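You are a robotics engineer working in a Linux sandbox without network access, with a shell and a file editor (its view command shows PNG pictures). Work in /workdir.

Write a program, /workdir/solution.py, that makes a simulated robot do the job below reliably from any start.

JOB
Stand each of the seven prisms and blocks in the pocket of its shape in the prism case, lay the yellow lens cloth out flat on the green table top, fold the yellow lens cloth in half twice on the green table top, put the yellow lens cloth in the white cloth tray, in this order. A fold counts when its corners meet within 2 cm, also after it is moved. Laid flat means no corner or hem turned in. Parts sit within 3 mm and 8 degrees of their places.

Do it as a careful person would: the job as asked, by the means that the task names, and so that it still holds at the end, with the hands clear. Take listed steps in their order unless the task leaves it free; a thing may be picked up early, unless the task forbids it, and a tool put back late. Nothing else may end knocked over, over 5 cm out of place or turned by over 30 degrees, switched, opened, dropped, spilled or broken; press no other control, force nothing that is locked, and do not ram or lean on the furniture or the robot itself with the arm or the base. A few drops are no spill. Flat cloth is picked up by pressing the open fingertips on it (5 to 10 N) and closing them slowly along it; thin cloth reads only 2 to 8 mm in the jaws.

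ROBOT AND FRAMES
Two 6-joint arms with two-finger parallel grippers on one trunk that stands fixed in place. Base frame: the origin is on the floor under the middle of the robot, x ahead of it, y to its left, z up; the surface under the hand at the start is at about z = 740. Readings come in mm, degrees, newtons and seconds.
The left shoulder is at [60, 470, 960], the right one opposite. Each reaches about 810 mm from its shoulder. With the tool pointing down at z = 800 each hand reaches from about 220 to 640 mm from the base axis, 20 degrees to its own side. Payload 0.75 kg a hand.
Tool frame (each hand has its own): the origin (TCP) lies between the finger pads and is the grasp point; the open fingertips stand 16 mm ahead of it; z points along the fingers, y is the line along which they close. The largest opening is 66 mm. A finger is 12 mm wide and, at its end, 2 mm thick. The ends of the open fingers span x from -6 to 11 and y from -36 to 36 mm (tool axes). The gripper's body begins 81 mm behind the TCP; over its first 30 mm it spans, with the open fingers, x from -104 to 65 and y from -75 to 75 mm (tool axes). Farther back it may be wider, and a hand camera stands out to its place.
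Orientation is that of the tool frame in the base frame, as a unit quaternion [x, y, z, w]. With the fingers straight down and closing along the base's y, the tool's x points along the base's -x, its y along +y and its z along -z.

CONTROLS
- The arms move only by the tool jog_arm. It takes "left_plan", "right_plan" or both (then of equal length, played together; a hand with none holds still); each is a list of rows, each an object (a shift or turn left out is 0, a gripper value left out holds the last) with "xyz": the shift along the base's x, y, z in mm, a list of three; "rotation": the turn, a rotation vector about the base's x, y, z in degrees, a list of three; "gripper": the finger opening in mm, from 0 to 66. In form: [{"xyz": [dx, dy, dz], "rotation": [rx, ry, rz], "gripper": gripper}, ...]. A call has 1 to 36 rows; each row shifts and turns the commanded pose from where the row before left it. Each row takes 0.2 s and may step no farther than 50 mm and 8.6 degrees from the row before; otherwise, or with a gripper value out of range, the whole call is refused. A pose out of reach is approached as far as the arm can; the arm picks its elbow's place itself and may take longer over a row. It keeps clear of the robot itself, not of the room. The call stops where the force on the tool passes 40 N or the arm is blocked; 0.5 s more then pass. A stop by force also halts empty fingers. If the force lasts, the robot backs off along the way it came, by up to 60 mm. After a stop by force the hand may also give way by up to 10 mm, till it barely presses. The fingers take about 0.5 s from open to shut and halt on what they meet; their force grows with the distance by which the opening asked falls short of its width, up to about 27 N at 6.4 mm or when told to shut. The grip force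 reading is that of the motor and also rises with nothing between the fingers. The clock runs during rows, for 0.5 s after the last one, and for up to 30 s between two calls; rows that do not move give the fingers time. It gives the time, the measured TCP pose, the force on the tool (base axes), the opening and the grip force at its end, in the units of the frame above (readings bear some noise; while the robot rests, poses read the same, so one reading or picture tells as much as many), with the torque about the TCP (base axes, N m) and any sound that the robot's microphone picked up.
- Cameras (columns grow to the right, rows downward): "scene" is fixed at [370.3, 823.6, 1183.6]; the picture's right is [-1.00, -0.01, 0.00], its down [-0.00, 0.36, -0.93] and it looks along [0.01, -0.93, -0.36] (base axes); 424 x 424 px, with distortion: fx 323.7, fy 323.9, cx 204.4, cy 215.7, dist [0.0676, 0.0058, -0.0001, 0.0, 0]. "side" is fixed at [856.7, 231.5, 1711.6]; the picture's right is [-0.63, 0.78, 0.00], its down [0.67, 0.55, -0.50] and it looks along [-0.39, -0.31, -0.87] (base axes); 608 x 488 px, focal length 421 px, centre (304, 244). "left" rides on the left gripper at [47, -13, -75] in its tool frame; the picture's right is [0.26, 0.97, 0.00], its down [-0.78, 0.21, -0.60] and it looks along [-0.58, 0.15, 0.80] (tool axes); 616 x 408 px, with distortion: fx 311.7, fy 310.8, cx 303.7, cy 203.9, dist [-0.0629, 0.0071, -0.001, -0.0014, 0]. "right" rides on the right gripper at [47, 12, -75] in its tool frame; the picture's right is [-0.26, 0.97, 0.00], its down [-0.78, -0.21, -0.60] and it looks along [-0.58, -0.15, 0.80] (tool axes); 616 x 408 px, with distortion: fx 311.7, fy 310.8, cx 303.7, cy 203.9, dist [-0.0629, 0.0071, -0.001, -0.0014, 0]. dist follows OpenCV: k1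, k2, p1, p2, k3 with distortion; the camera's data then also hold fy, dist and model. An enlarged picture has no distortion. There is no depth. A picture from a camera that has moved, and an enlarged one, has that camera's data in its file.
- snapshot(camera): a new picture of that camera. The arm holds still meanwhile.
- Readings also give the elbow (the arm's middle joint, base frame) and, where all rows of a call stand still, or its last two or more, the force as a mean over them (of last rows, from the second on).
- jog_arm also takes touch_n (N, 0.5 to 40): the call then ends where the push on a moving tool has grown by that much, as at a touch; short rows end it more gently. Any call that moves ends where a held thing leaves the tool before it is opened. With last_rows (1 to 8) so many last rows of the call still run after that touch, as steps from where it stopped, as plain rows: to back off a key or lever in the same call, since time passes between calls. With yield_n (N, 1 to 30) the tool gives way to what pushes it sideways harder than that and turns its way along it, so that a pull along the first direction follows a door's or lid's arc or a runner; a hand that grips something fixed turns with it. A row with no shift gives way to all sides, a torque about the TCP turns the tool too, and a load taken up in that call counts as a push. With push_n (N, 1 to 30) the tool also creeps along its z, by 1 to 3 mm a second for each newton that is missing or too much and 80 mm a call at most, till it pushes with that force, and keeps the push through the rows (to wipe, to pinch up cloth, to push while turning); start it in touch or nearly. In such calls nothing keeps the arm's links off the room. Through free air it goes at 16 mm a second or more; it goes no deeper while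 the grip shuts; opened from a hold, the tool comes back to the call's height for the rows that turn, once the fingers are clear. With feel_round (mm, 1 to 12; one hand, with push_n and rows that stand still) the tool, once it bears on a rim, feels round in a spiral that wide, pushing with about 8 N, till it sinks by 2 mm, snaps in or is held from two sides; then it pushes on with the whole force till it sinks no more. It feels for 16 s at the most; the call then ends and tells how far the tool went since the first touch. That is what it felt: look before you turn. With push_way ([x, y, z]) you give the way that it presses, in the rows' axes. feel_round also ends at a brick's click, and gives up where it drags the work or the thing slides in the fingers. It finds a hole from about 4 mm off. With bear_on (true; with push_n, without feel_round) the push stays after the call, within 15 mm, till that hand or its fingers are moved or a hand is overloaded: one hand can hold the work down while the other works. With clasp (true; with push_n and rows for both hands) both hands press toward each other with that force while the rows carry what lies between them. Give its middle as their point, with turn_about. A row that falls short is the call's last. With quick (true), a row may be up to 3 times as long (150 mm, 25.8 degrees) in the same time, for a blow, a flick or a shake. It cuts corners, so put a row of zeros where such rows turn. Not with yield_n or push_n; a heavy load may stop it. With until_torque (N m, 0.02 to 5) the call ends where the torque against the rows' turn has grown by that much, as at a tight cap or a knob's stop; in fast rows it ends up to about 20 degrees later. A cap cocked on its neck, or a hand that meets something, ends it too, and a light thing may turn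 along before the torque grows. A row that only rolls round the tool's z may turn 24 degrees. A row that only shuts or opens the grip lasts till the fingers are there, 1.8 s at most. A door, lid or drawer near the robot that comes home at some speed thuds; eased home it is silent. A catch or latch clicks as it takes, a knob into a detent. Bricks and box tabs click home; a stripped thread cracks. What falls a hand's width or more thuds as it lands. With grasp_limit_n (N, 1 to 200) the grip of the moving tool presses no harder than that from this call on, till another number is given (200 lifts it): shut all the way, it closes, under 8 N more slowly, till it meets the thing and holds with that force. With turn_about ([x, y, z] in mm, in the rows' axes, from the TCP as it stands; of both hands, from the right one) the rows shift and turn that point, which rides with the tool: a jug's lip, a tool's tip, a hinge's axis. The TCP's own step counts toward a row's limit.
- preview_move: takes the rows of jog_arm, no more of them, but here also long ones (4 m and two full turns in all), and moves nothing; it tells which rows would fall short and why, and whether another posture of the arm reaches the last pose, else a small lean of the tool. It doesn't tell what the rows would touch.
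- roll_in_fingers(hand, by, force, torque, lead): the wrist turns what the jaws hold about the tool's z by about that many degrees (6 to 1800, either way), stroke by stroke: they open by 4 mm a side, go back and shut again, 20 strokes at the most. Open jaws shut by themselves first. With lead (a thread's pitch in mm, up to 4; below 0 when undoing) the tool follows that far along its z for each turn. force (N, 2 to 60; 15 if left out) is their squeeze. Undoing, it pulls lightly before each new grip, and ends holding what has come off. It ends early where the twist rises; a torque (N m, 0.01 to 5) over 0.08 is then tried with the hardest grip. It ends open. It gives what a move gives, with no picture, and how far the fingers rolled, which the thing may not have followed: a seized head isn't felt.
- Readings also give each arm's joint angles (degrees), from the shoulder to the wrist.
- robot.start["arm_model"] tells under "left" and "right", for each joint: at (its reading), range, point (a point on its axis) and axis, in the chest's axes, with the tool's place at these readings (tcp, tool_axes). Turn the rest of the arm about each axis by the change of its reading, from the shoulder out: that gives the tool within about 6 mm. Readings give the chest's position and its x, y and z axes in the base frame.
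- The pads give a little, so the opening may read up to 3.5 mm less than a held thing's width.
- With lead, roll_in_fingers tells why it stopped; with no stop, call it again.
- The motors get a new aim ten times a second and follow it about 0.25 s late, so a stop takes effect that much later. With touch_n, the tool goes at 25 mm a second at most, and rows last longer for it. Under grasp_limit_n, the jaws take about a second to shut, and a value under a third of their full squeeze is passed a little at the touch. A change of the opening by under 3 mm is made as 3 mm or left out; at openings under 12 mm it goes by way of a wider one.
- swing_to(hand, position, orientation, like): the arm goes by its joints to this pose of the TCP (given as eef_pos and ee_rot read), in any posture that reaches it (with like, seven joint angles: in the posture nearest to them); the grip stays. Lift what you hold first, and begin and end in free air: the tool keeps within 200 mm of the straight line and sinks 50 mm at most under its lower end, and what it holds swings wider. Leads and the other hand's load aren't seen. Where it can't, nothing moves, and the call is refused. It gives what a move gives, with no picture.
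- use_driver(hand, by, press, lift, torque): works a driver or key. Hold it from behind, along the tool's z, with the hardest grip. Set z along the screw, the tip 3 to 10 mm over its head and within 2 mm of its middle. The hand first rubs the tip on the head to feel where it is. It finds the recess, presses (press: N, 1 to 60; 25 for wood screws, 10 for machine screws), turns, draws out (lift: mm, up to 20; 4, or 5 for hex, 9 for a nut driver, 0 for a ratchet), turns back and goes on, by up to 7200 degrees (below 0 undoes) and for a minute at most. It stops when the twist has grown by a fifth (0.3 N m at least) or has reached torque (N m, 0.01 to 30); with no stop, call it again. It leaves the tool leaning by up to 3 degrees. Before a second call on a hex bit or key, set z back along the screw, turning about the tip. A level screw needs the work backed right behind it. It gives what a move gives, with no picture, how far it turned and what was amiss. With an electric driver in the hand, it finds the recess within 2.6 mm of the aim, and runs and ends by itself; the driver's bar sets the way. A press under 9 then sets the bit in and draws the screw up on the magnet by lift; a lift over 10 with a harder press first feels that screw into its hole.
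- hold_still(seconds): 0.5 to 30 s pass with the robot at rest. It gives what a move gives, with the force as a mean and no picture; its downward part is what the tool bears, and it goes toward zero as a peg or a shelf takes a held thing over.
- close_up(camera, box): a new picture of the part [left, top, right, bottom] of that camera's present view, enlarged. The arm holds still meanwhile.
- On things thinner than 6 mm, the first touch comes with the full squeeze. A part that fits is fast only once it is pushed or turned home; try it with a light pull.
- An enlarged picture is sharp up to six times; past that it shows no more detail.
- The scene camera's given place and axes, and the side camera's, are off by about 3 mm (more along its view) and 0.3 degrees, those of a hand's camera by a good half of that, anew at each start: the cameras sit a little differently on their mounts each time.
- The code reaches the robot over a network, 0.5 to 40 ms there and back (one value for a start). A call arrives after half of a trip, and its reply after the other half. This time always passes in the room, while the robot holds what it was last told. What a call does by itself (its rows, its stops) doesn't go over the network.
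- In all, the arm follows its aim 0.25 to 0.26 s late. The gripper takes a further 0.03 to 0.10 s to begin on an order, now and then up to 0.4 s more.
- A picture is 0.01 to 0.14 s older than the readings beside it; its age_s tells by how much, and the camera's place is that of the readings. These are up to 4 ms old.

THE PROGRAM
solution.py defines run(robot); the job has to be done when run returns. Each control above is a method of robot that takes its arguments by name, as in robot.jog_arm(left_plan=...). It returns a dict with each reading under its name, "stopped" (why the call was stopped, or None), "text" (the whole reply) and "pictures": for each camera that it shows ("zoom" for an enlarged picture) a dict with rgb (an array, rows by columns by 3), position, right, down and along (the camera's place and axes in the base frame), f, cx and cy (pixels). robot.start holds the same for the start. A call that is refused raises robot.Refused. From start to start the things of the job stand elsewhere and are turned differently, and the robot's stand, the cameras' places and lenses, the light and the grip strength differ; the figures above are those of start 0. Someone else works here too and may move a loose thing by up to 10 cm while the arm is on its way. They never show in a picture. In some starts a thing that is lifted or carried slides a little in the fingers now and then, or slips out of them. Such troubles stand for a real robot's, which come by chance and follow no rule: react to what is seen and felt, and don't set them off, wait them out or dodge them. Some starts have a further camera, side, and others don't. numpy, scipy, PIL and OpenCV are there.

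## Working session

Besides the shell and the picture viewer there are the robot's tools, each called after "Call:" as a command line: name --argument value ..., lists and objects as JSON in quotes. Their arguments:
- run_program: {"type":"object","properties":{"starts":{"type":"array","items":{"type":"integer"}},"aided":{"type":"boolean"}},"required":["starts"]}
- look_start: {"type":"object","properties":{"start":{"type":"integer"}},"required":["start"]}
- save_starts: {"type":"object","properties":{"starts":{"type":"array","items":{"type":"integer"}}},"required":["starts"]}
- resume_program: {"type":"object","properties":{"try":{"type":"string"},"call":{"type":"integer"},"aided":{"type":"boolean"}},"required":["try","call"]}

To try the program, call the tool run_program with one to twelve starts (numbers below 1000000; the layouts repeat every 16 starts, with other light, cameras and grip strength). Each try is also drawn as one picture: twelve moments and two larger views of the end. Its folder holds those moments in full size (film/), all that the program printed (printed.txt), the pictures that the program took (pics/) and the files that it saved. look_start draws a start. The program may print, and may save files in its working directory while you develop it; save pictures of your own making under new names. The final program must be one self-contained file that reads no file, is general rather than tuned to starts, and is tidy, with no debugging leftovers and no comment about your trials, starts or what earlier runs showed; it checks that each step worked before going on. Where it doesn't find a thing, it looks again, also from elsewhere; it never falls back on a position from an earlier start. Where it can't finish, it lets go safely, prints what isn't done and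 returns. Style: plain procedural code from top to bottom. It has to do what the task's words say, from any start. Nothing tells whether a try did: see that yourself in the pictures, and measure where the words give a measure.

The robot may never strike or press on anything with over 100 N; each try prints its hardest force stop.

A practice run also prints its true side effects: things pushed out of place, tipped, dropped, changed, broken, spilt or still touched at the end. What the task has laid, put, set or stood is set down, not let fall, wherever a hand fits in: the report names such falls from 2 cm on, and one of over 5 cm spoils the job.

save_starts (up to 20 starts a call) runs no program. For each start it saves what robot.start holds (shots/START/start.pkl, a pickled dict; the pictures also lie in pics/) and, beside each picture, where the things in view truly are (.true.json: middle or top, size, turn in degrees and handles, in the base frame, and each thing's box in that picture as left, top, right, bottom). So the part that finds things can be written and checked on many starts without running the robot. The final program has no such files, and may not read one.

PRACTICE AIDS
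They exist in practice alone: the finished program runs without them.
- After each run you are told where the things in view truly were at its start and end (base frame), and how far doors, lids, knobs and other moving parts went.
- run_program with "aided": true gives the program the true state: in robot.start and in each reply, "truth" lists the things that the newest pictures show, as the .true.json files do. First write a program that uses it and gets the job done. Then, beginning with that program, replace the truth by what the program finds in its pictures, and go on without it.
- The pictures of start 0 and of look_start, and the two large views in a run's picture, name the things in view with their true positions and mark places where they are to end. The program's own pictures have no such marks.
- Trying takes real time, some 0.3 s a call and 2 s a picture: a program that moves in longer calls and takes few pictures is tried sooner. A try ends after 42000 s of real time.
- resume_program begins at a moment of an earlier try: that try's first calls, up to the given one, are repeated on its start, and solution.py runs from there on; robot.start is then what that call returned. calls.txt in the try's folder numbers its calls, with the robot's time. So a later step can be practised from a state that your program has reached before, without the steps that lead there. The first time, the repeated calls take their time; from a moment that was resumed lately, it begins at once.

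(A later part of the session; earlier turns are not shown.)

```bash
cd /workdir && cat src/80_fold.py
```

```text
# ---------------------------------------------------------------- handling the cloth

TIP = np.array([0.0, 0.0, 16.0])
# Ways to pinch a corner. A nip and a scrape have one fingertip on the cloth and plough the corner up to it with the
# other; the wider scrape takes all layers. Their tries, in order: the opening, how far inside the corner its middle
# lies, and how much lower the outer fingertip is, to stay on the table.
CLOTH_PINCHES = {"nip": [(32.0, 9.0, 1.0), (36.0, 14.0, 1.0), (32.0, 23.0, 0.0)],
                 1: [(40.0, 13.0, 0.7), (44.0, 17.0, 1.1), (40.0, 27.0, 0.0)],
                 2: [(50.0, 14.0, 1.8), (52.0, 16.0, 1.8), (54.0, 19.0, 1.4)],
                 4: [(58.0, 19.0, 3.6), (62.0, 22.0, 3.6), (62.0, 24.0, 3.0)]}


def tip(hand):
    return apply(tool(hand), TIP)


def tip_pose(point, yaw, lean):
    """The pose that puts the lower part of the fingertips on a point."""
    R = pointing(yaw, lean)
    return point + UP * 6.0 * abs(R[2, 0]) + np.clip(lean / 6.0, -4.0, 4.0) * bearing(yaw) - R @ TIP, R


def effort(hand, pose):
    """Joints for a pose and how awkward they are; (None, inf) out of reach."""
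    q = posture_for(hand, pose)
    if q is None:
        return None, np.inf
    beyond = np.array([q[1] - 60.0, 48.0 - q[2], abs(q[3]), 40.0 - q[4], abs(q[5]) - 100.0]).clip(0)
    return q, beyond @ [2.0, 1.5, 0.1, 1.0, 0.3]


def arm_points(hand, q):
    """Points on a hand's body and its forearm."""
    pose, (_, elbow, wrist) = tool_at(hand, q), chain(hand, q)
    forearm = [box_corners(point, [25.0] * 3) for point in np.linspace(wrist, elbow, 6)]
    return np.concatenate([apply(pose, BODY_CORNERS), apply(pose, BODY[:, 0]), [apply(pose, TIP)], *forearm])


def apart(ways):
    """How much room both hands leave each other in these stances."""
    for hand, way in ways.items():
        if "points" not in way:
            way["points"] = arm_points(hand, way["q"])
    return min(clearance(ways[a]["pose"], ways[a]["gape"], ways[b]["points"]) for a, b in (HANDS, HANDS[::-1]))


def things():
    """Points on the tray's rim, on the case and on the prisms."""
    rim = along_outline(SQUARE * TRAY_SIDE, 6.0, 0.0)[0]
    return np.concatenate([apply(world["tray"], rim + z * UP) for z in (8.0, TRAY_HEIGHT - 3.0)] + [obstacles(None)])


def stances(hand, options, gape=0.0):
    """From (point, yaw, lean, cost), the ways in which a hand can have its fingertips there; the best first."""
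    ways, points = [], things()
    for point, yaw, lean, cost in options:
        pose = tip_pose(point, yaw, lean)
        q, awkward = effort(hand, pose)
        if q is not None:
            room = clearance(pose, gape, points[np.abs(points - pose[0]).max(axis=1) < 170.0])
            cost += awkward + 0.25 * abs(lean - 15.0) + 3.0 * max(0.0, 14.0 - room)
            if room > 4.0:
                ways.append({"cost": cost, "point": point, "yaw": yaw, "lean": lean, "gape": gape, "pose": pose, "q": q})
    return sorted(ways, key=lambda way: way["cost"])


def joint_stances(options):
    """Choices from each hand's stances that keep the hands apart; the best first."""
    choices = itertools.product(*(ways[:36] for ways in options.values()))
    for choice in sorted(choices, key=lambda ways: sum(way["cost"] for way in ways)):
        if len(choice) == 1 or apart(dict(zip(options, choice))) > 30.0:
            yield dict(zip(options, choice))


def closing_way(corner, yaw):
    """The heading from the outer finger to the inner one."""
    return corner["inward"] + wrap(yaw + 90.0 - corner["inward"], 180.0)


def pinch_point(corner, depth):
    return lifted(corner["at"], TABLE_Z) + depth * bearing(corner["inward"])


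def hover_joints(hand, way):
    """Joints that hold a hand over its stance, so that its camera has the spot in plain view; None out of reach."""
    for back, rise in ((35.0, 70.0), (15.0, 55.0), (0.0, 40.0)):
        point = way["point"] + rise * UP - (back + 0.85 * rise * np.tan(np.radians(way["lean"]))) * bearing(way["yaw"])
        q = joints_for(hand, tip_pose(point, way["yaw"], way["lean"]), way["q"], 0.5)
        if q is not None:
            return q
    return None


def pinch_stances(hand, corner, kinds, penalty=lambda yaw: 0.0):
    """Stances for pinching a corner in these ways; `penalty` weighs the hand's heading."""
    found = []
    for kind in kinds:
        gape, depth, drop = CLOTH_PINCHES[kind][0]
        spread = (-20, -10, 0, 10, 20) if corner.get("square") else range(-45, 46, 15)
        options = [(pinch_point(corner, depth), yaw, lean, 0.1 * abs(off) + penalty(yaw))
                   for off, side, lean in itertools.product(spread, (-90, 90), (-30, -15, 0, 15, 30, 40, 47))
                   for yaw in [wrap(corner["inward"] + off + side)]]
        for way in stances(hand, options, gape)[:45]:
            way.update(kind=kind, corner=corner, hover=hover_joints(hand, way))
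            way["cost"] += effort(hand, pinch_pose(way, -6.0, drop))[1] - effort(hand, way["pose"])[1]
            found += [way] * bool(way["hover"] is not None and way["cost"] < np.inf)
    return sorted(found, key=lambda way: way["cost"])


def has_cloth(hand):
    return 0.8 < opening(hand) < 14.0


def sharpened(corner, view):
    """A corner as a close view shows it, but no farther off, as a raised one seems to be; None if it is not there."""
    cloth, _, seen = chart([view])
    outline = outline_of(cloth) if cloth.any() else np.zeros((0, 2))
    outline = outline[(np.linalg.norm(outline - corner["at"], axis=1) < 28.0) & (map_at(depth_in(seen), outline) > 3.0)]
    if len(outline) < 8:
        return None
    away = np.linalg.norm(outline - corner["at"], axis=1)
    depth = outline @ bearing(corner["inward"])[:2] + 0.2 * away if corner["angle"] < 140.0 else away
    found, sight = outline[depth.argmin()], unit(corner["at"] - view["pose"][0][:2])
    if corner.get("square"):
        inward = bearing(corner["inward"])[:2]
        off = np.median((outline - corner["at"]) @ inward)
        return dict(corner, at=corner["at"] + np.clip(off, -5.0, 5.0) * inward) if abs(off) < 13.0 else None
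    return dict(corner, at=found - max(0.0, (found - corner["at"]) @ sight - 3.0) * sight)


def inspect(chosen):
    """Take the hands over their stances, and give the corners as seen from there; None if one is not found."""
    swing_all({hand: way["hover"] for hand, way in chosen.items()}, TABLE_Z + 65.0)
    corners = {hand: sharpened(way["corner"], look(hand)) for hand, way in chosen.items()}
    return None if None in corners.values() else corners


def roll_for(way, drop, gape):
    """The turn that makes the outer fingertip lower than the inner one by `drop`."""
    return np.degrees(drop / np.maximum(gape, 14.0))[..., None] * bearing(closing_way(way["corner"], way["yaw"]) - 90.0)


def pinch_pose(way, height, drop):
    """A stance's pose at a height, rolled so that the outer fingertip is the lower one."""
    position, R = tip_pose(way["point"] + height * UP, way["yaw"], way["lean"])
    rolled = to_matrix(roll_for(way, drop, way["gape"])) @ R
    return position + (R - rolled) @ TIP + way["gape"] / 2 * abs(rolled[2, 1]) * UP, rolled


def level_off(hand, way):
    """Rock a pressing hand on its open fingertips, and leave it so that both bear. Gives how much lower the outer one is."""
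    def heights():
        across = tool(hand)[1][:, 1]
        half = opening(hand) / 2 * across[2] * np.sign(across @ bearing(way["corner"]["inward"]))
        return tip(hand)[2] + np.array([-half, half])

    def rock(drop):
        roll = roll_for(way, drop - np.diff(heights())[0], opening(hand))
        rub(hand, [{"rotation": (roll / 3).tolist()}] * 3, 7.0, turn_about=(tool(hand)[1] @ TIP).tolist())
        return heights()

    inner, outer = rock(way["drop"] - 1.6)[1], rock(way["drop"] + 2.2)[0]
    drop = float(np.clip(inner - outer - 0.2, way["drop"] - 1.2, way["drop"] + 1.8))
    log("   level", way["drop"], inner - outer, np.diff(rock(drop)), heights() - [outer, inner])
    return drop


def rub(hand, rows, force, **options):
    """Play rows while the hand presses down."""
    plan = {hand + "_plan": [{}, {}] + rows + [{}]}
    take_readings(world["robot"].jog_arm(push_n=force, push_way=[0, 0, -1], **plan, **options))


def press_and_close(chosen):
    """Press the open fingertips on the cloth's corners and close them slowly."""
    def poses(height):
        return {hand: pinch_pose(way, height, way["drop"]) for hand, way in chosen.items()}

    high = {hand: shifted(pose, -0.5 * chosen[hand]["lean"] * bearing(chosen[hand]["yaw"])) for hand, pose in poses(42.0).items()}
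    move({hand: [high[hand], pose] for hand, pose in poses(13.0).items()}, 15.0, {hand: way["gape"] for hand, way in chosen.items()})
    settle(poses(8.0), 1.5, 2)
    if max(gap(tool(hand), pose)[0] for hand, pose in poses(8.0).items()) > 15.0:
        return
    move({hand: [pose] for hand, pose in poses(-2.0).items()}, 4.0)
    for hand, way in chosen.items():
        if way["kind"] in (2, 4):
            way["drop"] = level_off(hand, way)
        way["touch"] = lifted(tip(hand), TABLE_Z) + opening(hand) / 2 * bearing(closing_way(way["corner"], way["yaw"]))
    for _ in range(5):
        plans, rows = {}, int(max(opening(hand) for hand in chosen) / 4.0) + 1
        for hand, way in chosen.items():
            left = opening(hand) * (opening(hand) > 6.0)
            step = left / rows / 2 * bearing(closing_way(way["corner"], way["yaw"]))
            gapes = np.linspace(left, 0.0, rows + 1)
            plans[hand + "_plan"] = [{"gripper": left}] + [
                {"gripper": float(gape), "xyz": step.tolist(), "rotation": roll.tolist()}
                for gape, roll in zip(gapes[1:], np.diff(roll_for(way, way["drop"], gapes), axis=0))] + [{}, {}]
        reply = take_readings(world["robot"].jog_arm(push_n=7.0, push_way=[0, 0, -1], **plans))
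        if not reply["stopped"] and all(opening(hand) < 6.0 or reply[hand + "_gripper_force"] > 12.0 for hand in chosen):
            break
    if any(opening(hand) > 3.5 and world["readings"][hand + "_gripper_force"] < 12.0 for hand in chosen):
        log("EARLY", opening("left"), opening("right"))
        set_grips({hand: 0.0 for hand in chosen}, 3)


def release(hands, gape=24.0):
    """Open the fingers a little and lift them off the cloth."""
    set_grips({hand: gape for hand in hands}, 3)
    move({hand: [shifted(tool(hand), 25.0 * UP - 25.0 * tool(hand)[1][:, 2])] for hand in hands}, 10.0)


def pinch(chosen):
    """Pinch up the cloth at these stances, deeper where a hand misses. Tells whether all hands have got it."""
    empty = dict(chosen)
    for attempt in range(3):
        corners = inspect(empty)
        if corners is None:
            break
        for hand, way in empty.items():
            gape, depth, drop = CLOTH_PINCHES[way["kind"]][attempt]
            way.update(corner=corners[hand], point=pinch_point(corners[hand], depth), gape=gape, depth=depth, drop=drop)
            world[hand]["stance"] = way
        press_and_close(empty)
        empty = {hand: way for hand, way in empty.items() if not has_cloth(hand) or opening(hand) < 1.25}
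        if not empty:
            return True
        release(empty)
    if len(empty) < len(chosen):
        release([hand for hand in chosen if hand not in empty])
    return False


def plan_way(ways, yaws, start):
    """Poses that lead the fingertips through points, near the headings wished for, with the hands leaning as their
    reach needs. Gives them and the last stances, or None."""
    poses, last = {hand: [] for hand in ways}, start
    for k in range(len(next(iter(ways.values())))):
        choices = {}
        for hand, way in ways.items():
            yaw, lean, most = last[hand]["yaw"], last[hand]["lean"], min(47.0 + 0.4 * (way[k][2] - TABLE_Z), 85.0)
            choices[hand] = stances(hand, [
                (way[k], yaw + spin, min(lean + tilt, most), 0.15 * (abs(spin) + abs(tilt)) + 0.4 * abs(wrap(yaw + spin - yaws[hand][k])))
                for spin in (-80, -50, -30, -15, -5, 0, 5, 15, 30, 50, 80) for tilt in (-40, -25, -10, 0, 10, 25, 40)
                if -36.0 < lean + tilt <= most + 10.0])
        last = next(joint_stances(choices), None)
        if last is None:
            return None
        for hand, way in last.items():
            poses[hand].append(way["pose"])
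    return poses, last


def lead(ways, yaws, speed=25.0):
    """Lead the fingertips through points. Tells whether they got through, still holding the cloth."""
    plan = plan_way(ways, yaws, {hand: world[hand]["stance"] for hand in ways})
    if plan is None or not all(has_cloth(hand) for hand in ways):
        return False
    for hand in ways:
        world[hand]["stance"] = plan[1][hand]
    return move(plan[0], speed) and all(has_cloth(hand) for hand in ways)


def bar():
    """Middle, heading from right to left, and length of the line between the fingertips of both hands."""
    line = tip("left") - tip("right")
    return (tip("left") + tip("right")) / 2, heading(line), np.linalg.norm(line)


def lead_bar(steps, speed=25.0):
    """Lead the line between the fingertips through steps like those of bar(); the hands turn with it."""
    ways = {hand: [middle + side * length * bearing(angle) for middle, angle, length in steps]
            for hand, side in zip(HANDS, (0.5, -0.5))}
    return lead(ways, {hand: [angle + world[hand]["to bar"] for _, angle, _ in steps] for hand in HANDS}, speed)


def stretch(middle, angle, length, most):
    """Draw the hands apart till the cloth holds them back. Gives the length at which it is just taut."""
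    while length < most and lead_bar([(middle, angle, length + 9.0)], 10.0):
        length += 9.0
        taut = bar()[2]
        if taut < length - 6.0:
            lead_bar([(middle, angle, 2 * taut - length - 6.0)], 10.0)
            return taut - 6.0
    return length


def draping(end, out, hang, room=np.inf):
    """The fingertips' way down that trails a hanging cloth onto the table, to lie from `end` along `out`."""
    steps = hang * np.array([(1.34, 1.2), (1.22, 1.03), (0.97, 0.88), (0.6, 0.55), (0.25, 0.2), (0.08, 0.04), (0, 0)])
    return [np.maximum(end + min(x, room) * out + (z + 7.0) * UP, [205.0, -np.inf, 0.0]) for x, z in steps]


def lay_down(end, out, across, hang, most=0.0, slack=6.0):
    """Lift the cloth by both hands, draw it taut up to the length `most`, and trail it onto the table.

    Gives the distance between the hands, or None if it went wrong.
    """
    (middle, angle, length), way = bar(), draping(end, out, hang)
    for hand in HANDS:
        world[hand]["to bar"] = world[hand]["stance"]["yaw"] - angle
    top = lifted(end + 0.7 * hang * out, way[0][2])
    rise = [(lifted(middle + t * (top - middle), TABLE_Z + z * (top[2] - TABLE_Z)), angle + t * wrap(across - angle),
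             length - slack) for t, z in ((0.0, 0.15), (0.05, 0.4), (0.2, 0.7), (0.45, 0.9), (0.7, 1.0), (1.0, 1.0))]
    if not lead_bar(rise):
        return None
    length = stretch(top, across, length - slack, most)
    return length if lead_bar([(point, across, length) for point in way]) else None


def trail(hand, way, yaws):
    """Lift the cloth by one hand till it hangs free, and trail it down this way. Tells whether it went well."""
    first = tip(hand)
    rise = [lifted(first + t * (way[0] - first), TABLE_Z + z * (way[0][2] - TABLE_Z))
            for t, z in ((0.0, 0.13), (0.0, 0.4), (0.1, 0.65), (0.3, 0.9), (0.7, 1.0))]
    return lead({hand: rise + way}, {hand: np.interp(range(len(rise + way)), (1, len(rise)), yaws)})


def trail_across(hand, place):
    """Trail the cloth along a free strip of the table that both hands reach. Gives its direction, or None."""
    blocked, lanes, shoulder = cKDTree(things()[things()[:, 0] > 200.0, :2]), [], world[hand]["shoulder"]
    for angle, x, y in itertools.product(range(0, 360, 15), (-30, 0, 30, 60), range(-90, 91, 30)):
        out = bearing(angle)
        lane = place[0] + [x, y, 0.0] + np.outer(np.linspace(-190.0, 190.0, 17), out)
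        cost = (130.0 - blocked.query(lane[:, :2])[0].min()).clip(0) + 4.0 * (265.0 - lane[:, 0].min()).clip(0)
        reach = np.linalg.norm([(lane[0] - shoulder)[:2], (draping(lane[0], out, 360.0)[0] - shoulder)[:2]], axis=1)
        cost += 1.5 * (reach - [680.0, 720.0]).clip(0).sum() + 0.3 * abs(lane[8, 1]) + 0.3 * abs(abs(out[1]) * 100.0 - 70.0)
        lanes.append((cost, lane[0], out))
    for _, end, out in sorted(lanes, key=lambda lane: lane[0])[:12:2]:
        if trail(hand, draping(end, out, 360.0), [heading(end - shoulder)] * 2):
            return out
    return None


def put_down(place):
    """Set down whatever the hands still hold, and let go of it."""
    holding = [hand for hand in HANDS if has_cloth(hand)]
    if holding and tip(holding[-1])[2] > TABLE_Z + 30.0:
        hand = max(holding, key=opening)
        other, holding = HANDS[hand == "left"], [hand]
        release([other], 66.0)
        swing(other, rest(other))
        if trail_across(hand, place) is None and has_cloth(hand):
            outward = heading(place[0] - world[hand]["shoulder"])
            low = stances(hand, [(place[0] + 20.0 * UP - back * bearing(outward), outward, lean, back)
                                 for lean in (0, 15, 30, 45) for back in (0.0, 60.0, 120.0)])
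            if low:
                swing(hand, low[0]["q"], TABLE_Z + 200.0, 25.0)
    if holding:
        release(holding)


def push_tray(travel):
    """Slide the tray to the right or to the left, with the open right fingers at the middle of its side."""
    middle, way = world["tray"][0], world["tray"][1][:, 1] * np.sign(travel[1])
    first, last = (lifted(point - TRAY_SIDE / 2 * way, TABLE_Z + 8.0) for point in (middle - 28.0 * way, middle + travel - 11.0 * way))
    points = (first + 60.0 * UP, first, first + 17.0 * way, last, last - 15.0 * way + 60.0 * UP)
    for lean, side in itertools.product((0, 15, -15, 30), (0, 180)):
        poses = [tip_pose(point, heading(way) + side, lean) for point in points]
        joints = [posture_for("right", pose) for pose in poses]
        if all(q is not None for q in joints) and np.ptp(joints, axis=0).max() < 75.0:
            return swing("right", joints[0], grip=60.0) and all(move({"right": [pose]}, 12.0) for pose in poses[1:])
    return False
```

```bash
cd /workdir && cat src/10_arm.py src/20_move.py
```

```text
"""Stand seven prisms in their case, then spread a lens cloth, fold it twice and put it in its tray.

All lengths are in mm and all angles in degrees. A pose is a pair (position, rotation matrix).
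"""
import itertools

import cv2
import numpy as np
from scipy import ndimage
from scipy.optimize import least_squares, linear_sum_assignment
from scipy.spatial import cKDTree
from scipy.spatial.transform import Rotation

HANDS = ("left", "right")
TABLE_Z = 740.0
UP = np.array([0.0, 0.0, 1.0])

# What the program knows at the moment: the robot, its last readings, and a record for each arm.
world = {}


# ---------------------------------------------------------------- geometry

def unit(v):
    v = np.asarray(v, float)
    return v / (np.linalg.norm(v, axis=-1, keepdims=True) + 1e-12)


def turn(axis, angle):
    """Rotation matrix about the base axis 0, 1 or 2."""
    c, s = np.cos(np.radians(angle)), np.sin(np.radians(angle))
    i, j = (axis + 1) % 3, (axis + 2) % 3
    R = np.eye(3)
    R[i, i] = R[j, j] = c
    R[j, i], R[i, j] = s, -s
    return R


def to_matrix(rotvec):
    return cv2.Rodrigues(np.radians(np.asarray(rotvec, float)))[0]


def to_rotvec(R):
    return Rotation.from_matrix(R).as_rotvec(degrees=True)


def heading(v):
    return float(np.degrees(np.arctan2(v[1], v[0])))


def bearing(angle):
    return np.array([np.cos(np.radians(angle)), np.sin(np.radians(angle)), 0.0])


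def wrap(angle, period=360.0):
    return (angle + period / 2) % period - period / 2


def lifted(xy, z):
    return np.array([xy[0], xy[1], z], float)


def pointing(yaw, lean=0.0):
    """Fingers down, leaning by `lean` toward the heading `yaw`, and closing across that heading."""
    return turn(2, yaw) @ turn(1, 180.0 - lean)


def compose(a, b):
    return a[0] + a[1] @ b[0], a[1] @ b[1]


def inverse(a):
    return -a[1].T @ a[0], a[1].T


def apply(pose, points):
    return np.asarray(points, float) @ pose[1].T + pose[0]


def blend(a, b, t):
    return a[0] + t * (b[0] - a[0]), to_matrix(t * to_rotvec(b[1] @ a[1].T)) @ a[1]


def gap(a, b):
    """Distance and angle between two poses."""
    return float(np.linalg.norm(a[0] - b[0])), float(np.linalg.norm(to_rotvec(a[1] @ b[1].T)))


# ---------------------------------------------------------------- the arms' kinematics

UPPER_ARM, ELBOW_SET, FOREARM, HAND_LENGTH = 305.9, 11.22, 299.9, 199.8
JOINTS = [0, 1, 3, 4, 5, 6]
JOINT_LOW = np.array([-175.0, -104.0, 25.0, -175.0, -105.0, -175.0])
JOINT_HIGH = np.array([175.0, 70.0, 178.0, 175.0, 126.0, 175.0])
SENSE = {"left": np.array([-1, 1, 1, -1, 1, -1.0]), "right": np.ones(6)}
TOOL_AXES = turn(1, 90.0)
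USUAL_WRIST = np.array([0.0, 0.0, 0.0, 0.0, 90.0, 0.0])


def chain(hand, q):
    """Tool pose, elbow and wrist of the ideal arm at the joint angles q."""
    q = q * SENSE[hand]
    waist = turn(2, q[0])
    elbow = world[hand]["shoulder"] + waist @ turn(1, q[1] + ELBOW_SET)[:, 2] * UPPER_ARM
    forearm = waist @ turn(1, q[1] + q[2] - 90.0)
    wrist = elbow + forearm[:, 0] * FOREARM
    R = forearm @ turn(0, q[3]) @ turn(1, q[4]) @ turn(0, q[5]) @ TOOL_AXES
    return (wrist + R[:, 2] * HAND_LENGTH, R), elbow, wrist


def ideal_joints(hand, pose, near):
    """Joint angles of the ideal arm for a pose, with the wrist's posture nearest to `near`; None beyond reach."""
    d = pose[0] - pose[1][:, 2] * HAND_LENGTH - world[hand]["shoulder"]
    span, rise = np.linalg.norm(d), np.degrees(np.arctan2(d[2], np.hypot(d[0], d[1])))
    if not 60.0 < span < UPPER_ARM + FOREARM - 0.5:
        return None
    at_shoulder = np.degrees(np.arccos((UPPER_ARM ** 2 + span ** 2 - FOREARM ** 2) / (2 * UPPER_ARM * span)))
    at_wrist = np.degrees(np.arccos((FOREARM ** 2 + span ** 2 - UPPER_ARM ** 2) / (2 * FOREARM * span)))
    waist, shoulder, pitch = heading(d), 90.0 - rise - at_shoulder - ELBOW_SET, at_wrist - rise
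    W = (turn(2, waist) @ turn(1, pitch)).T @ pose[1] @ TOOL_AXES.T
    bend = np.degrees(np.arccos(np.clip(W[0, 0], -1, 1)))
    roll, spin = heading([-W[2, 0], W[1, 0]]), heading([W[0, 2], W[0, 1]])
    options = [np.array([waist, shoulder, pitch + 90.0 - shoulder, *w]) * SENSE[hand]
               for w in ((roll, bend, spin), (wrap(roll + 180.0), -bend, wrap(spin + 180.0)))]
    return min(options, key=lambda q: np.abs(q - near)[3:5].sum())


def gravity_load(hand, q):
    """Rough torque of the arm's weight on each joint, in N m."""
    (_, R), elbow, wrist = chain(hand, q)
    shoulder, waist = world[hand]["shoulder"], q[0] * SENSE[hand][0]
    out, along = bearing(waist), unit(wrist - elbow)
    hand_centre = wrist + 90.0 * R[:, 2] - 15.0 * R[:, 0]
    moment = np.cross(hand_centre - wrist, -UP) * 0.009
    pitch_axis = to_matrix(along * q[3] * SENSE[hand][3]) @ bearing(waist + 90.0)
    at_elbow = ((hand_centre - elbow) * 0.009 + (wrist - elbow) * 0.0035) @ out
    at_shoulder = at_elbow + (elbow - shoulder) @ out * 0.020
    return np.array([0.0, at_shoulder, at_elbow, moment @ along, moment @ pitch_axis, moment @ R[:, 2]]) * SENSE[hand]


# The calibration of an arm: joint zeros, joint flex, shift and tilt of its foot, shift and tilt of its camera.
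ZEROS, FLEX, FOOT_SHIFT, FOOT_TILT, LENS_SHIFT, LENS_TILT = (
    slice(0, 6), slice(6, 12), slice(12, 15), slice(15, 18), slice(18, 21), slice(21, 24))
CALIBRATION_SPREAD = np.array([1.0, 0.8, 0.8, 3.0, 2.0, 3.0] + [0.01, 0.06, 0.1, 0.5, 0.5, 0.01]
                              + [1.0] * 3 + [0.3] * 3 + [2.0] * 3 + [0.2] * 3)


def foot_pose(hand, calibration):
    R, shoulder = to_matrix(calibration[FOOT_TILT]), world[hand]["shoulder"]
    return shoulder - R @ shoulder + calibration[FOOT_SHIFT], R


def tool_at(hand, q, calibration=None, load=None):
    """Where the tool truly is when the joints read q."""
    c = world[hand]["calibration"] if calibration is None else calibration
    load = gravity_load(hand, q) if load is None else load
    return compose(foot_pose(hand, c), chain(hand, q + c[ZEROS] + c[FLEX] * load)[0])


def camera_mount(hand, calibration=None):
    c = world[hand]["calibration"] if calibration is None else calibration
    position, R = world[hand]["mount"]
    return position + c[LENS_SHIFT], to_matrix(c[LENS_TILT]) @ R


def joints_for(hand, pose, near=None, margin=2.0):
    """Joint readings that truly bring the tool to a pose; None if it is out of reach."""
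    c = world[hand]["calibration"]
    near = world[hand]["q"] if near is None else near
    q = ideal_joints(hand, compose(inverse(foot_pose(hand, c)), pose), near + c[ZEROS])
    if q is None:
        return None
    q = q - c[ZEROS] - c[FLEX] * gravity_load(hand, q - c[ZEROS])
    room = np.array([1.0, 1.0, 4.0, 3.0, 2.0, 3.0]) * margin
    return q if np.all((q > JOINT_LOW + room) & (q < JOINT_HIGH - room)) else None


def posture_for(hand, pose, margin=2.0):
    """Joints for a pose with the wrist bent the usual way and clear of its straight position; else None."""
    q = joints_for(hand, pose, USUAL_WRIST, margin)
    return q if q is not None and q[4] > 14.0 and abs(q[3]) < 110.0 else None


def tool(hand):
    return tool_at(hand, world[hand]["q"])


def opening(hand):
    return world["readings"][hand + "_opening"]


def read_joints(hand, readings):
    """Joint angles, sharpened with the finer readings of the elbow and the tool."""
    q = np.array(readings[hand + "_joint angles"], float)[JOINTS]
    R = Rotation.from_quat(readings[hand + "_ee_rot"]).as_matrix()

    def misfit(x):
        (position, axes), elbow, _ = chain(hand, x)
        twist = axes @ R.T
        return np.r_[(x - q) / 0.04, (position - readings[hand + "_eef_pos"]) / 0.15,
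                     (elbow - readings[hand + "_elbow"]) / 0.2, (twist - twist.T)[[2, 0, 1], [1, 2, 0]] / 0.0016]

    r = misfit(q)
    slope = np.array([(misfit(q + 0.01 * e) - r) / 0.01 for e in np.eye(6)]).T
    return q - np.linalg.lstsq(slope, r, rcond=None)[0]


# ---------------------------------------------------------------- moving the arms

# A joint rests short of its command: its weight sags it, and friction holds it anywhere in a band.
# An arm's "slack" tells where in that band each joint is, from -1 to 1.
SAG = np.array([0.0, 0.17, 0.125, 0.5, 0.6, 0.0])
BAND = np.array([0.15, 0.50, 0.48, 0.12, 0.20, 0.15])
BAND_PER_LOAD = np.array([0.0, 0.09, 0.0, 0.0, 0.0, 0.0])


def friction_band(hand, q):
    return BAND + BAND_PER_LOAD * np.abs(gravity_load(hand, q))


def command_for(hand, q, slack):
    return q - SAG * gravity_load(hand, q) + slack * friction_band(hand, q)


def take_readings(reply, commands=None):
    """Note a reply; `commands` holds the last joint command of each hand that was moved."""
    world["readings"] = reply
    for hand in HANDS:
        arm = world[hand]
        q = read_joints(hand, reply)
        if commands and hand in commands:
            command = q if reply["stopped"] else commands[hand]
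            slack = (command - command_for(hand, q, 0.0)) / friction_band(hand, q)
            arm["slack"] = np.clip(slack, -1.0, 1.0)
        arm["q"] = q
    return reply


def rows_along(hand, path):
    """The rows that lead the joints through `path`, and the last joint command."""
    arm = world[hand]
    q, slack = arm["q"], arm["slack"]
    command = command_for(hand, q, slack)
    pose, rows = chain(hand, command)[0], []
    for target in path:
        moving = np.abs(target - q) > 0.03
        slack, q = np.where(moving, np.sign(target - q), slack), np.where(moving, target, q)
        command = command_for(hand, target, slack)
        ahead = chain(hand, command)[0]
        rows.append({"xyz": ahead[0] - pose[0], "rotation": to_rotvec(ahead[1] @ pose[1].T)})
        pose = ahead
    return rows, command


def within_row_limits(rows):
    """Carry what exceeds a row's limits over to the next row."""
    shift, twist, result = np.zeros(3), np.eye(3), []
    for row in rows:
        shift, twist = shift + row["xyz"], to_matrix(row["rotation"]) @ twist
        step = shift * min(1.0, 49.0 / (np.linalg.norm(shift) + 1e-9))
        rotvec = to_rotvec(twist)
        rotvec *= min(1.0, 8.5 / (np.linalg.norm(rotvec) + 1e-9))
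        shift, twist = shift - step, twist @ to_matrix(-rotvec)
        result.append(dict(row, xyz=step.tolist(), rotation=rotvec.tolist()))
    return result


def follow(paths, grips=None, **options):
    """Lead one or both hands through joint paths of equal length; `grips` gives openings row by row."""
    count = len(next(iter(paths.values())))
    for first in range(0, count, 36):
        plans, commands = {}, {}
        for hand, path in paths.items():
            rows, commands[hand] = rows_along(hand, path[first:first + 36])
            for row, grip in zip(rows, (grips or {}).get(hand, [])[first:first + 36]):
                row["gripper"] = float(np.clip(grip, 0.0, 66.0))
            plans[hand + "_plan"] = within_row_limits(rows)
        reply = take_readings(world["robot"].jog_arm(**plans, **options), commands)
        if reply["stopped"]:
            return False
    return True


def pace(tracks, speed):
    """Rows for dense joint tracks of equal length: at most `speed` mm a row, easing in and out."""
    effort = 0.0
    for hand, track in tracks.items():
        poses = [chain(hand, q)[0] for q in track]
        steps = np.array([gap(a, b) for a, b in zip(poses, poses[1:])])
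        swing = np.abs(np.diff(track, axis=0)).max(axis=1)
        effort = np.maximum(effort, np.max([steps[:, 0] / speed, steps[:, 1] / 7.0, swing / 12.0], axis=0))
    marks = np.r_[0.0, np.cumsum(effort + 1e-9)]
    count = int(np.ceil(marks[-1])) + (2 if marks[-1] > 1.0 else 1 if marks[-1] > 0.3 else 0)
    weights = np.minimum(np.minimum(np.arange(1, count + 1) / 2.0, np.arange(count, 0, -1) / 2.5), 1.0)
    at = np.cumsum(weights) / weights.sum() * marks[-1]
    return {hand: np.array([np.interp(at, marks, joint) for joint in np.array(track).T]).T
            for hand, track in tracks.items()}


def straight_track(hand, poses, q=None, steps=8):
    """Joints along straight lines through `poses`, from q on; None where the arm cannot follow them."""
    track = [world[hand]["q"] if q is None else q]
    for goal in poses:
        origin = tool_at(hand, track[-1])
        for t in np.arange(1, steps + 1) / steps:
            ahead = joints_for(hand, blend(origin, goal, t), track[-1], margin=0.5)
            if ahead is None or np.abs(ahead - track[-1]).max() > 60.0:
                return None
            track.append(ahead)
    return np.array(track)


def move(goals, speed=30.0, grips=None, **options):
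    """Move hands in straight lines through their lists of poses. Tells whether they got through."""
    tracks = {hand: straight_track(hand, poses) for hand, poses in goals.items()}
    if any(track is None for track in tracks.values()):
        return False
    return follow(pace(tracks, speed), {hand: [grip] for hand, grip in (grips or {}).items()}, **options)


def settle(goals, tolerance=1.0, tries=3):
    """Bring hands to their poses, correcting until they are within `tolerance`."""
    for _ in range(tries):
        off = {hand: [pose] for hand, pose in goals.items()
               if np.max(np.array(gap(tool(hand), pose)) / [1.0, 0.6]) > tolerance}
        if not off or not move(off, speed=15.0):
            break
    return all(gap(tool(hand), pose)[0] < 3.0 * tolerance for hand, pose in goals.items())


def set_grips(grips, rows=1, **options):
    """Open or shut fingers, evenly over some rows, with the arms at rest."""
    plans = {hand + "_plan": [{"gripper": float(np.clip(g, 0.0, 66.0))}
                              for g in np.linspace(opening(hand), grip, rows + 1)[1:]]
             for hand, grip in grips.items()}
    return take_readings(world["robot"].jog_arm(**plans, **options))


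# A finger's sections in the tool frame: z, least and greatest x, and its inner and outer y from the pad.
FINGER = np.array([[-75.0, -25, 23, 5, 28], [-51, -36, 27, 4, 28], [-34, -29, 13, 3, 24], [16, -7, 5.5, 0, 2.5]])
# The rest of the hand as boxes (middle and half size): rail, camera, housing and wrist.
BODY = np.array([[[0, 0, -95], [33, 77, 16]], [[42, 0, -89], [23, 25, 11]],
                 [[-75, 0, -118], [40, 27, 22]], [[0, 0, -175], [42, 45, 65]]], float)


def box_corners(centre, half):
    return np.asarray(centre, float) + np.array(list(itertools.product((-1, 1), repeat=3))) * half


def finger_corners(section, gape, side):
    z, x_low, x_high, y_in, y_out = section
    return np.array([[x, side * (gape / 2 + y), z] for x in (x_low, x_high) for y in (y_in, y_out)])


BODY_CORNERS = np.concatenate([box_corners(*box) for box in BODY])


def lowest_point(pose, gape=66.0, load=()):
    """Height of the lowest point of the hand and of the points `load` (tool frame) that it carries."""
    fingers = [finger_corners(section, gape, side) for section in FINGER for side in (-1, 1)]
    return apply(pose, np.concatenate([BODY_CORNERS, *fingers, np.reshape(load, (-1, 3))]))[:, 2].min()


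def clearance(pose, gape, points):
    """Distance from the hand, with the space between its fingers, to the nearest of some points."""
    local = apply(inverse(pose), np.reshape(points, (-1, 3)))
    x, y, z = local.T
    x_low, x_high, _, y_out = (np.interp(z, FINGER[:, 0], column) for column in FINGER[:, 1:].T)
    beyond = [np.c_[np.maximum(x_low - x, x - x_high), np.abs(y) - gape / 2 - y_out, np.abs(z + 30.0) - 46.0]]
    beyond += [np.abs(local - middle) - half for middle, half in BODY]
    return min(np.linalg.norm(part.clip(0), axis=1).min(initial=np.inf) for part in beyond)


def swing_track(hand, goal, floor, load):
    """Joints from here to the joints `goal`, arched to keep the hand above `floor`; a load is kept at that height."""
    track = np.linspace(world[hand]["q"], goal, 25)
    ends = [lowest_point(tool_at(hand, q), load=load) for q in track[[0, -1]]]
    for k, way in enumerate(track[1:-1], 1):
        least = min(floor, ends[0] + 25.0 * k, ends[1] + 25.0 * (24 - k))
        most = max(floor, ends[0] - 10.0 * k, ends[1] - 10.0 * (24 - k)) if len(load) else np.inf
        for _ in range(6):
            pose = tool_at(hand, way)
            height = lowest_point(pose, load=load)
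            lack = np.clip(height, least, most) - height
            if abs(lack) < 1.0:
                break
            way[1] -= np.degrees(lack / max(np.linalg.norm((pose[0] - world[hand]["shoulder"])[:2]), 250.0))
    return track


def swing(hand, goal, floor=TABLE_Z + 70.0, speed=45.0, grip=None, load=()):
    """Take a hand through free air to the joints `goal`. Tells whether it arrived."""
    for _ in range(2):
        follow(pace({hand: swing_track(hand, goal, floor, load)}, speed), None if grip is None else {hand: [grip]})
        if gap(tool(hand), tool_at(hand, goal))[0] < 15.0 and np.abs(world[hand]["q"] - goal).max() < 25.0:
            return True
    return False
```

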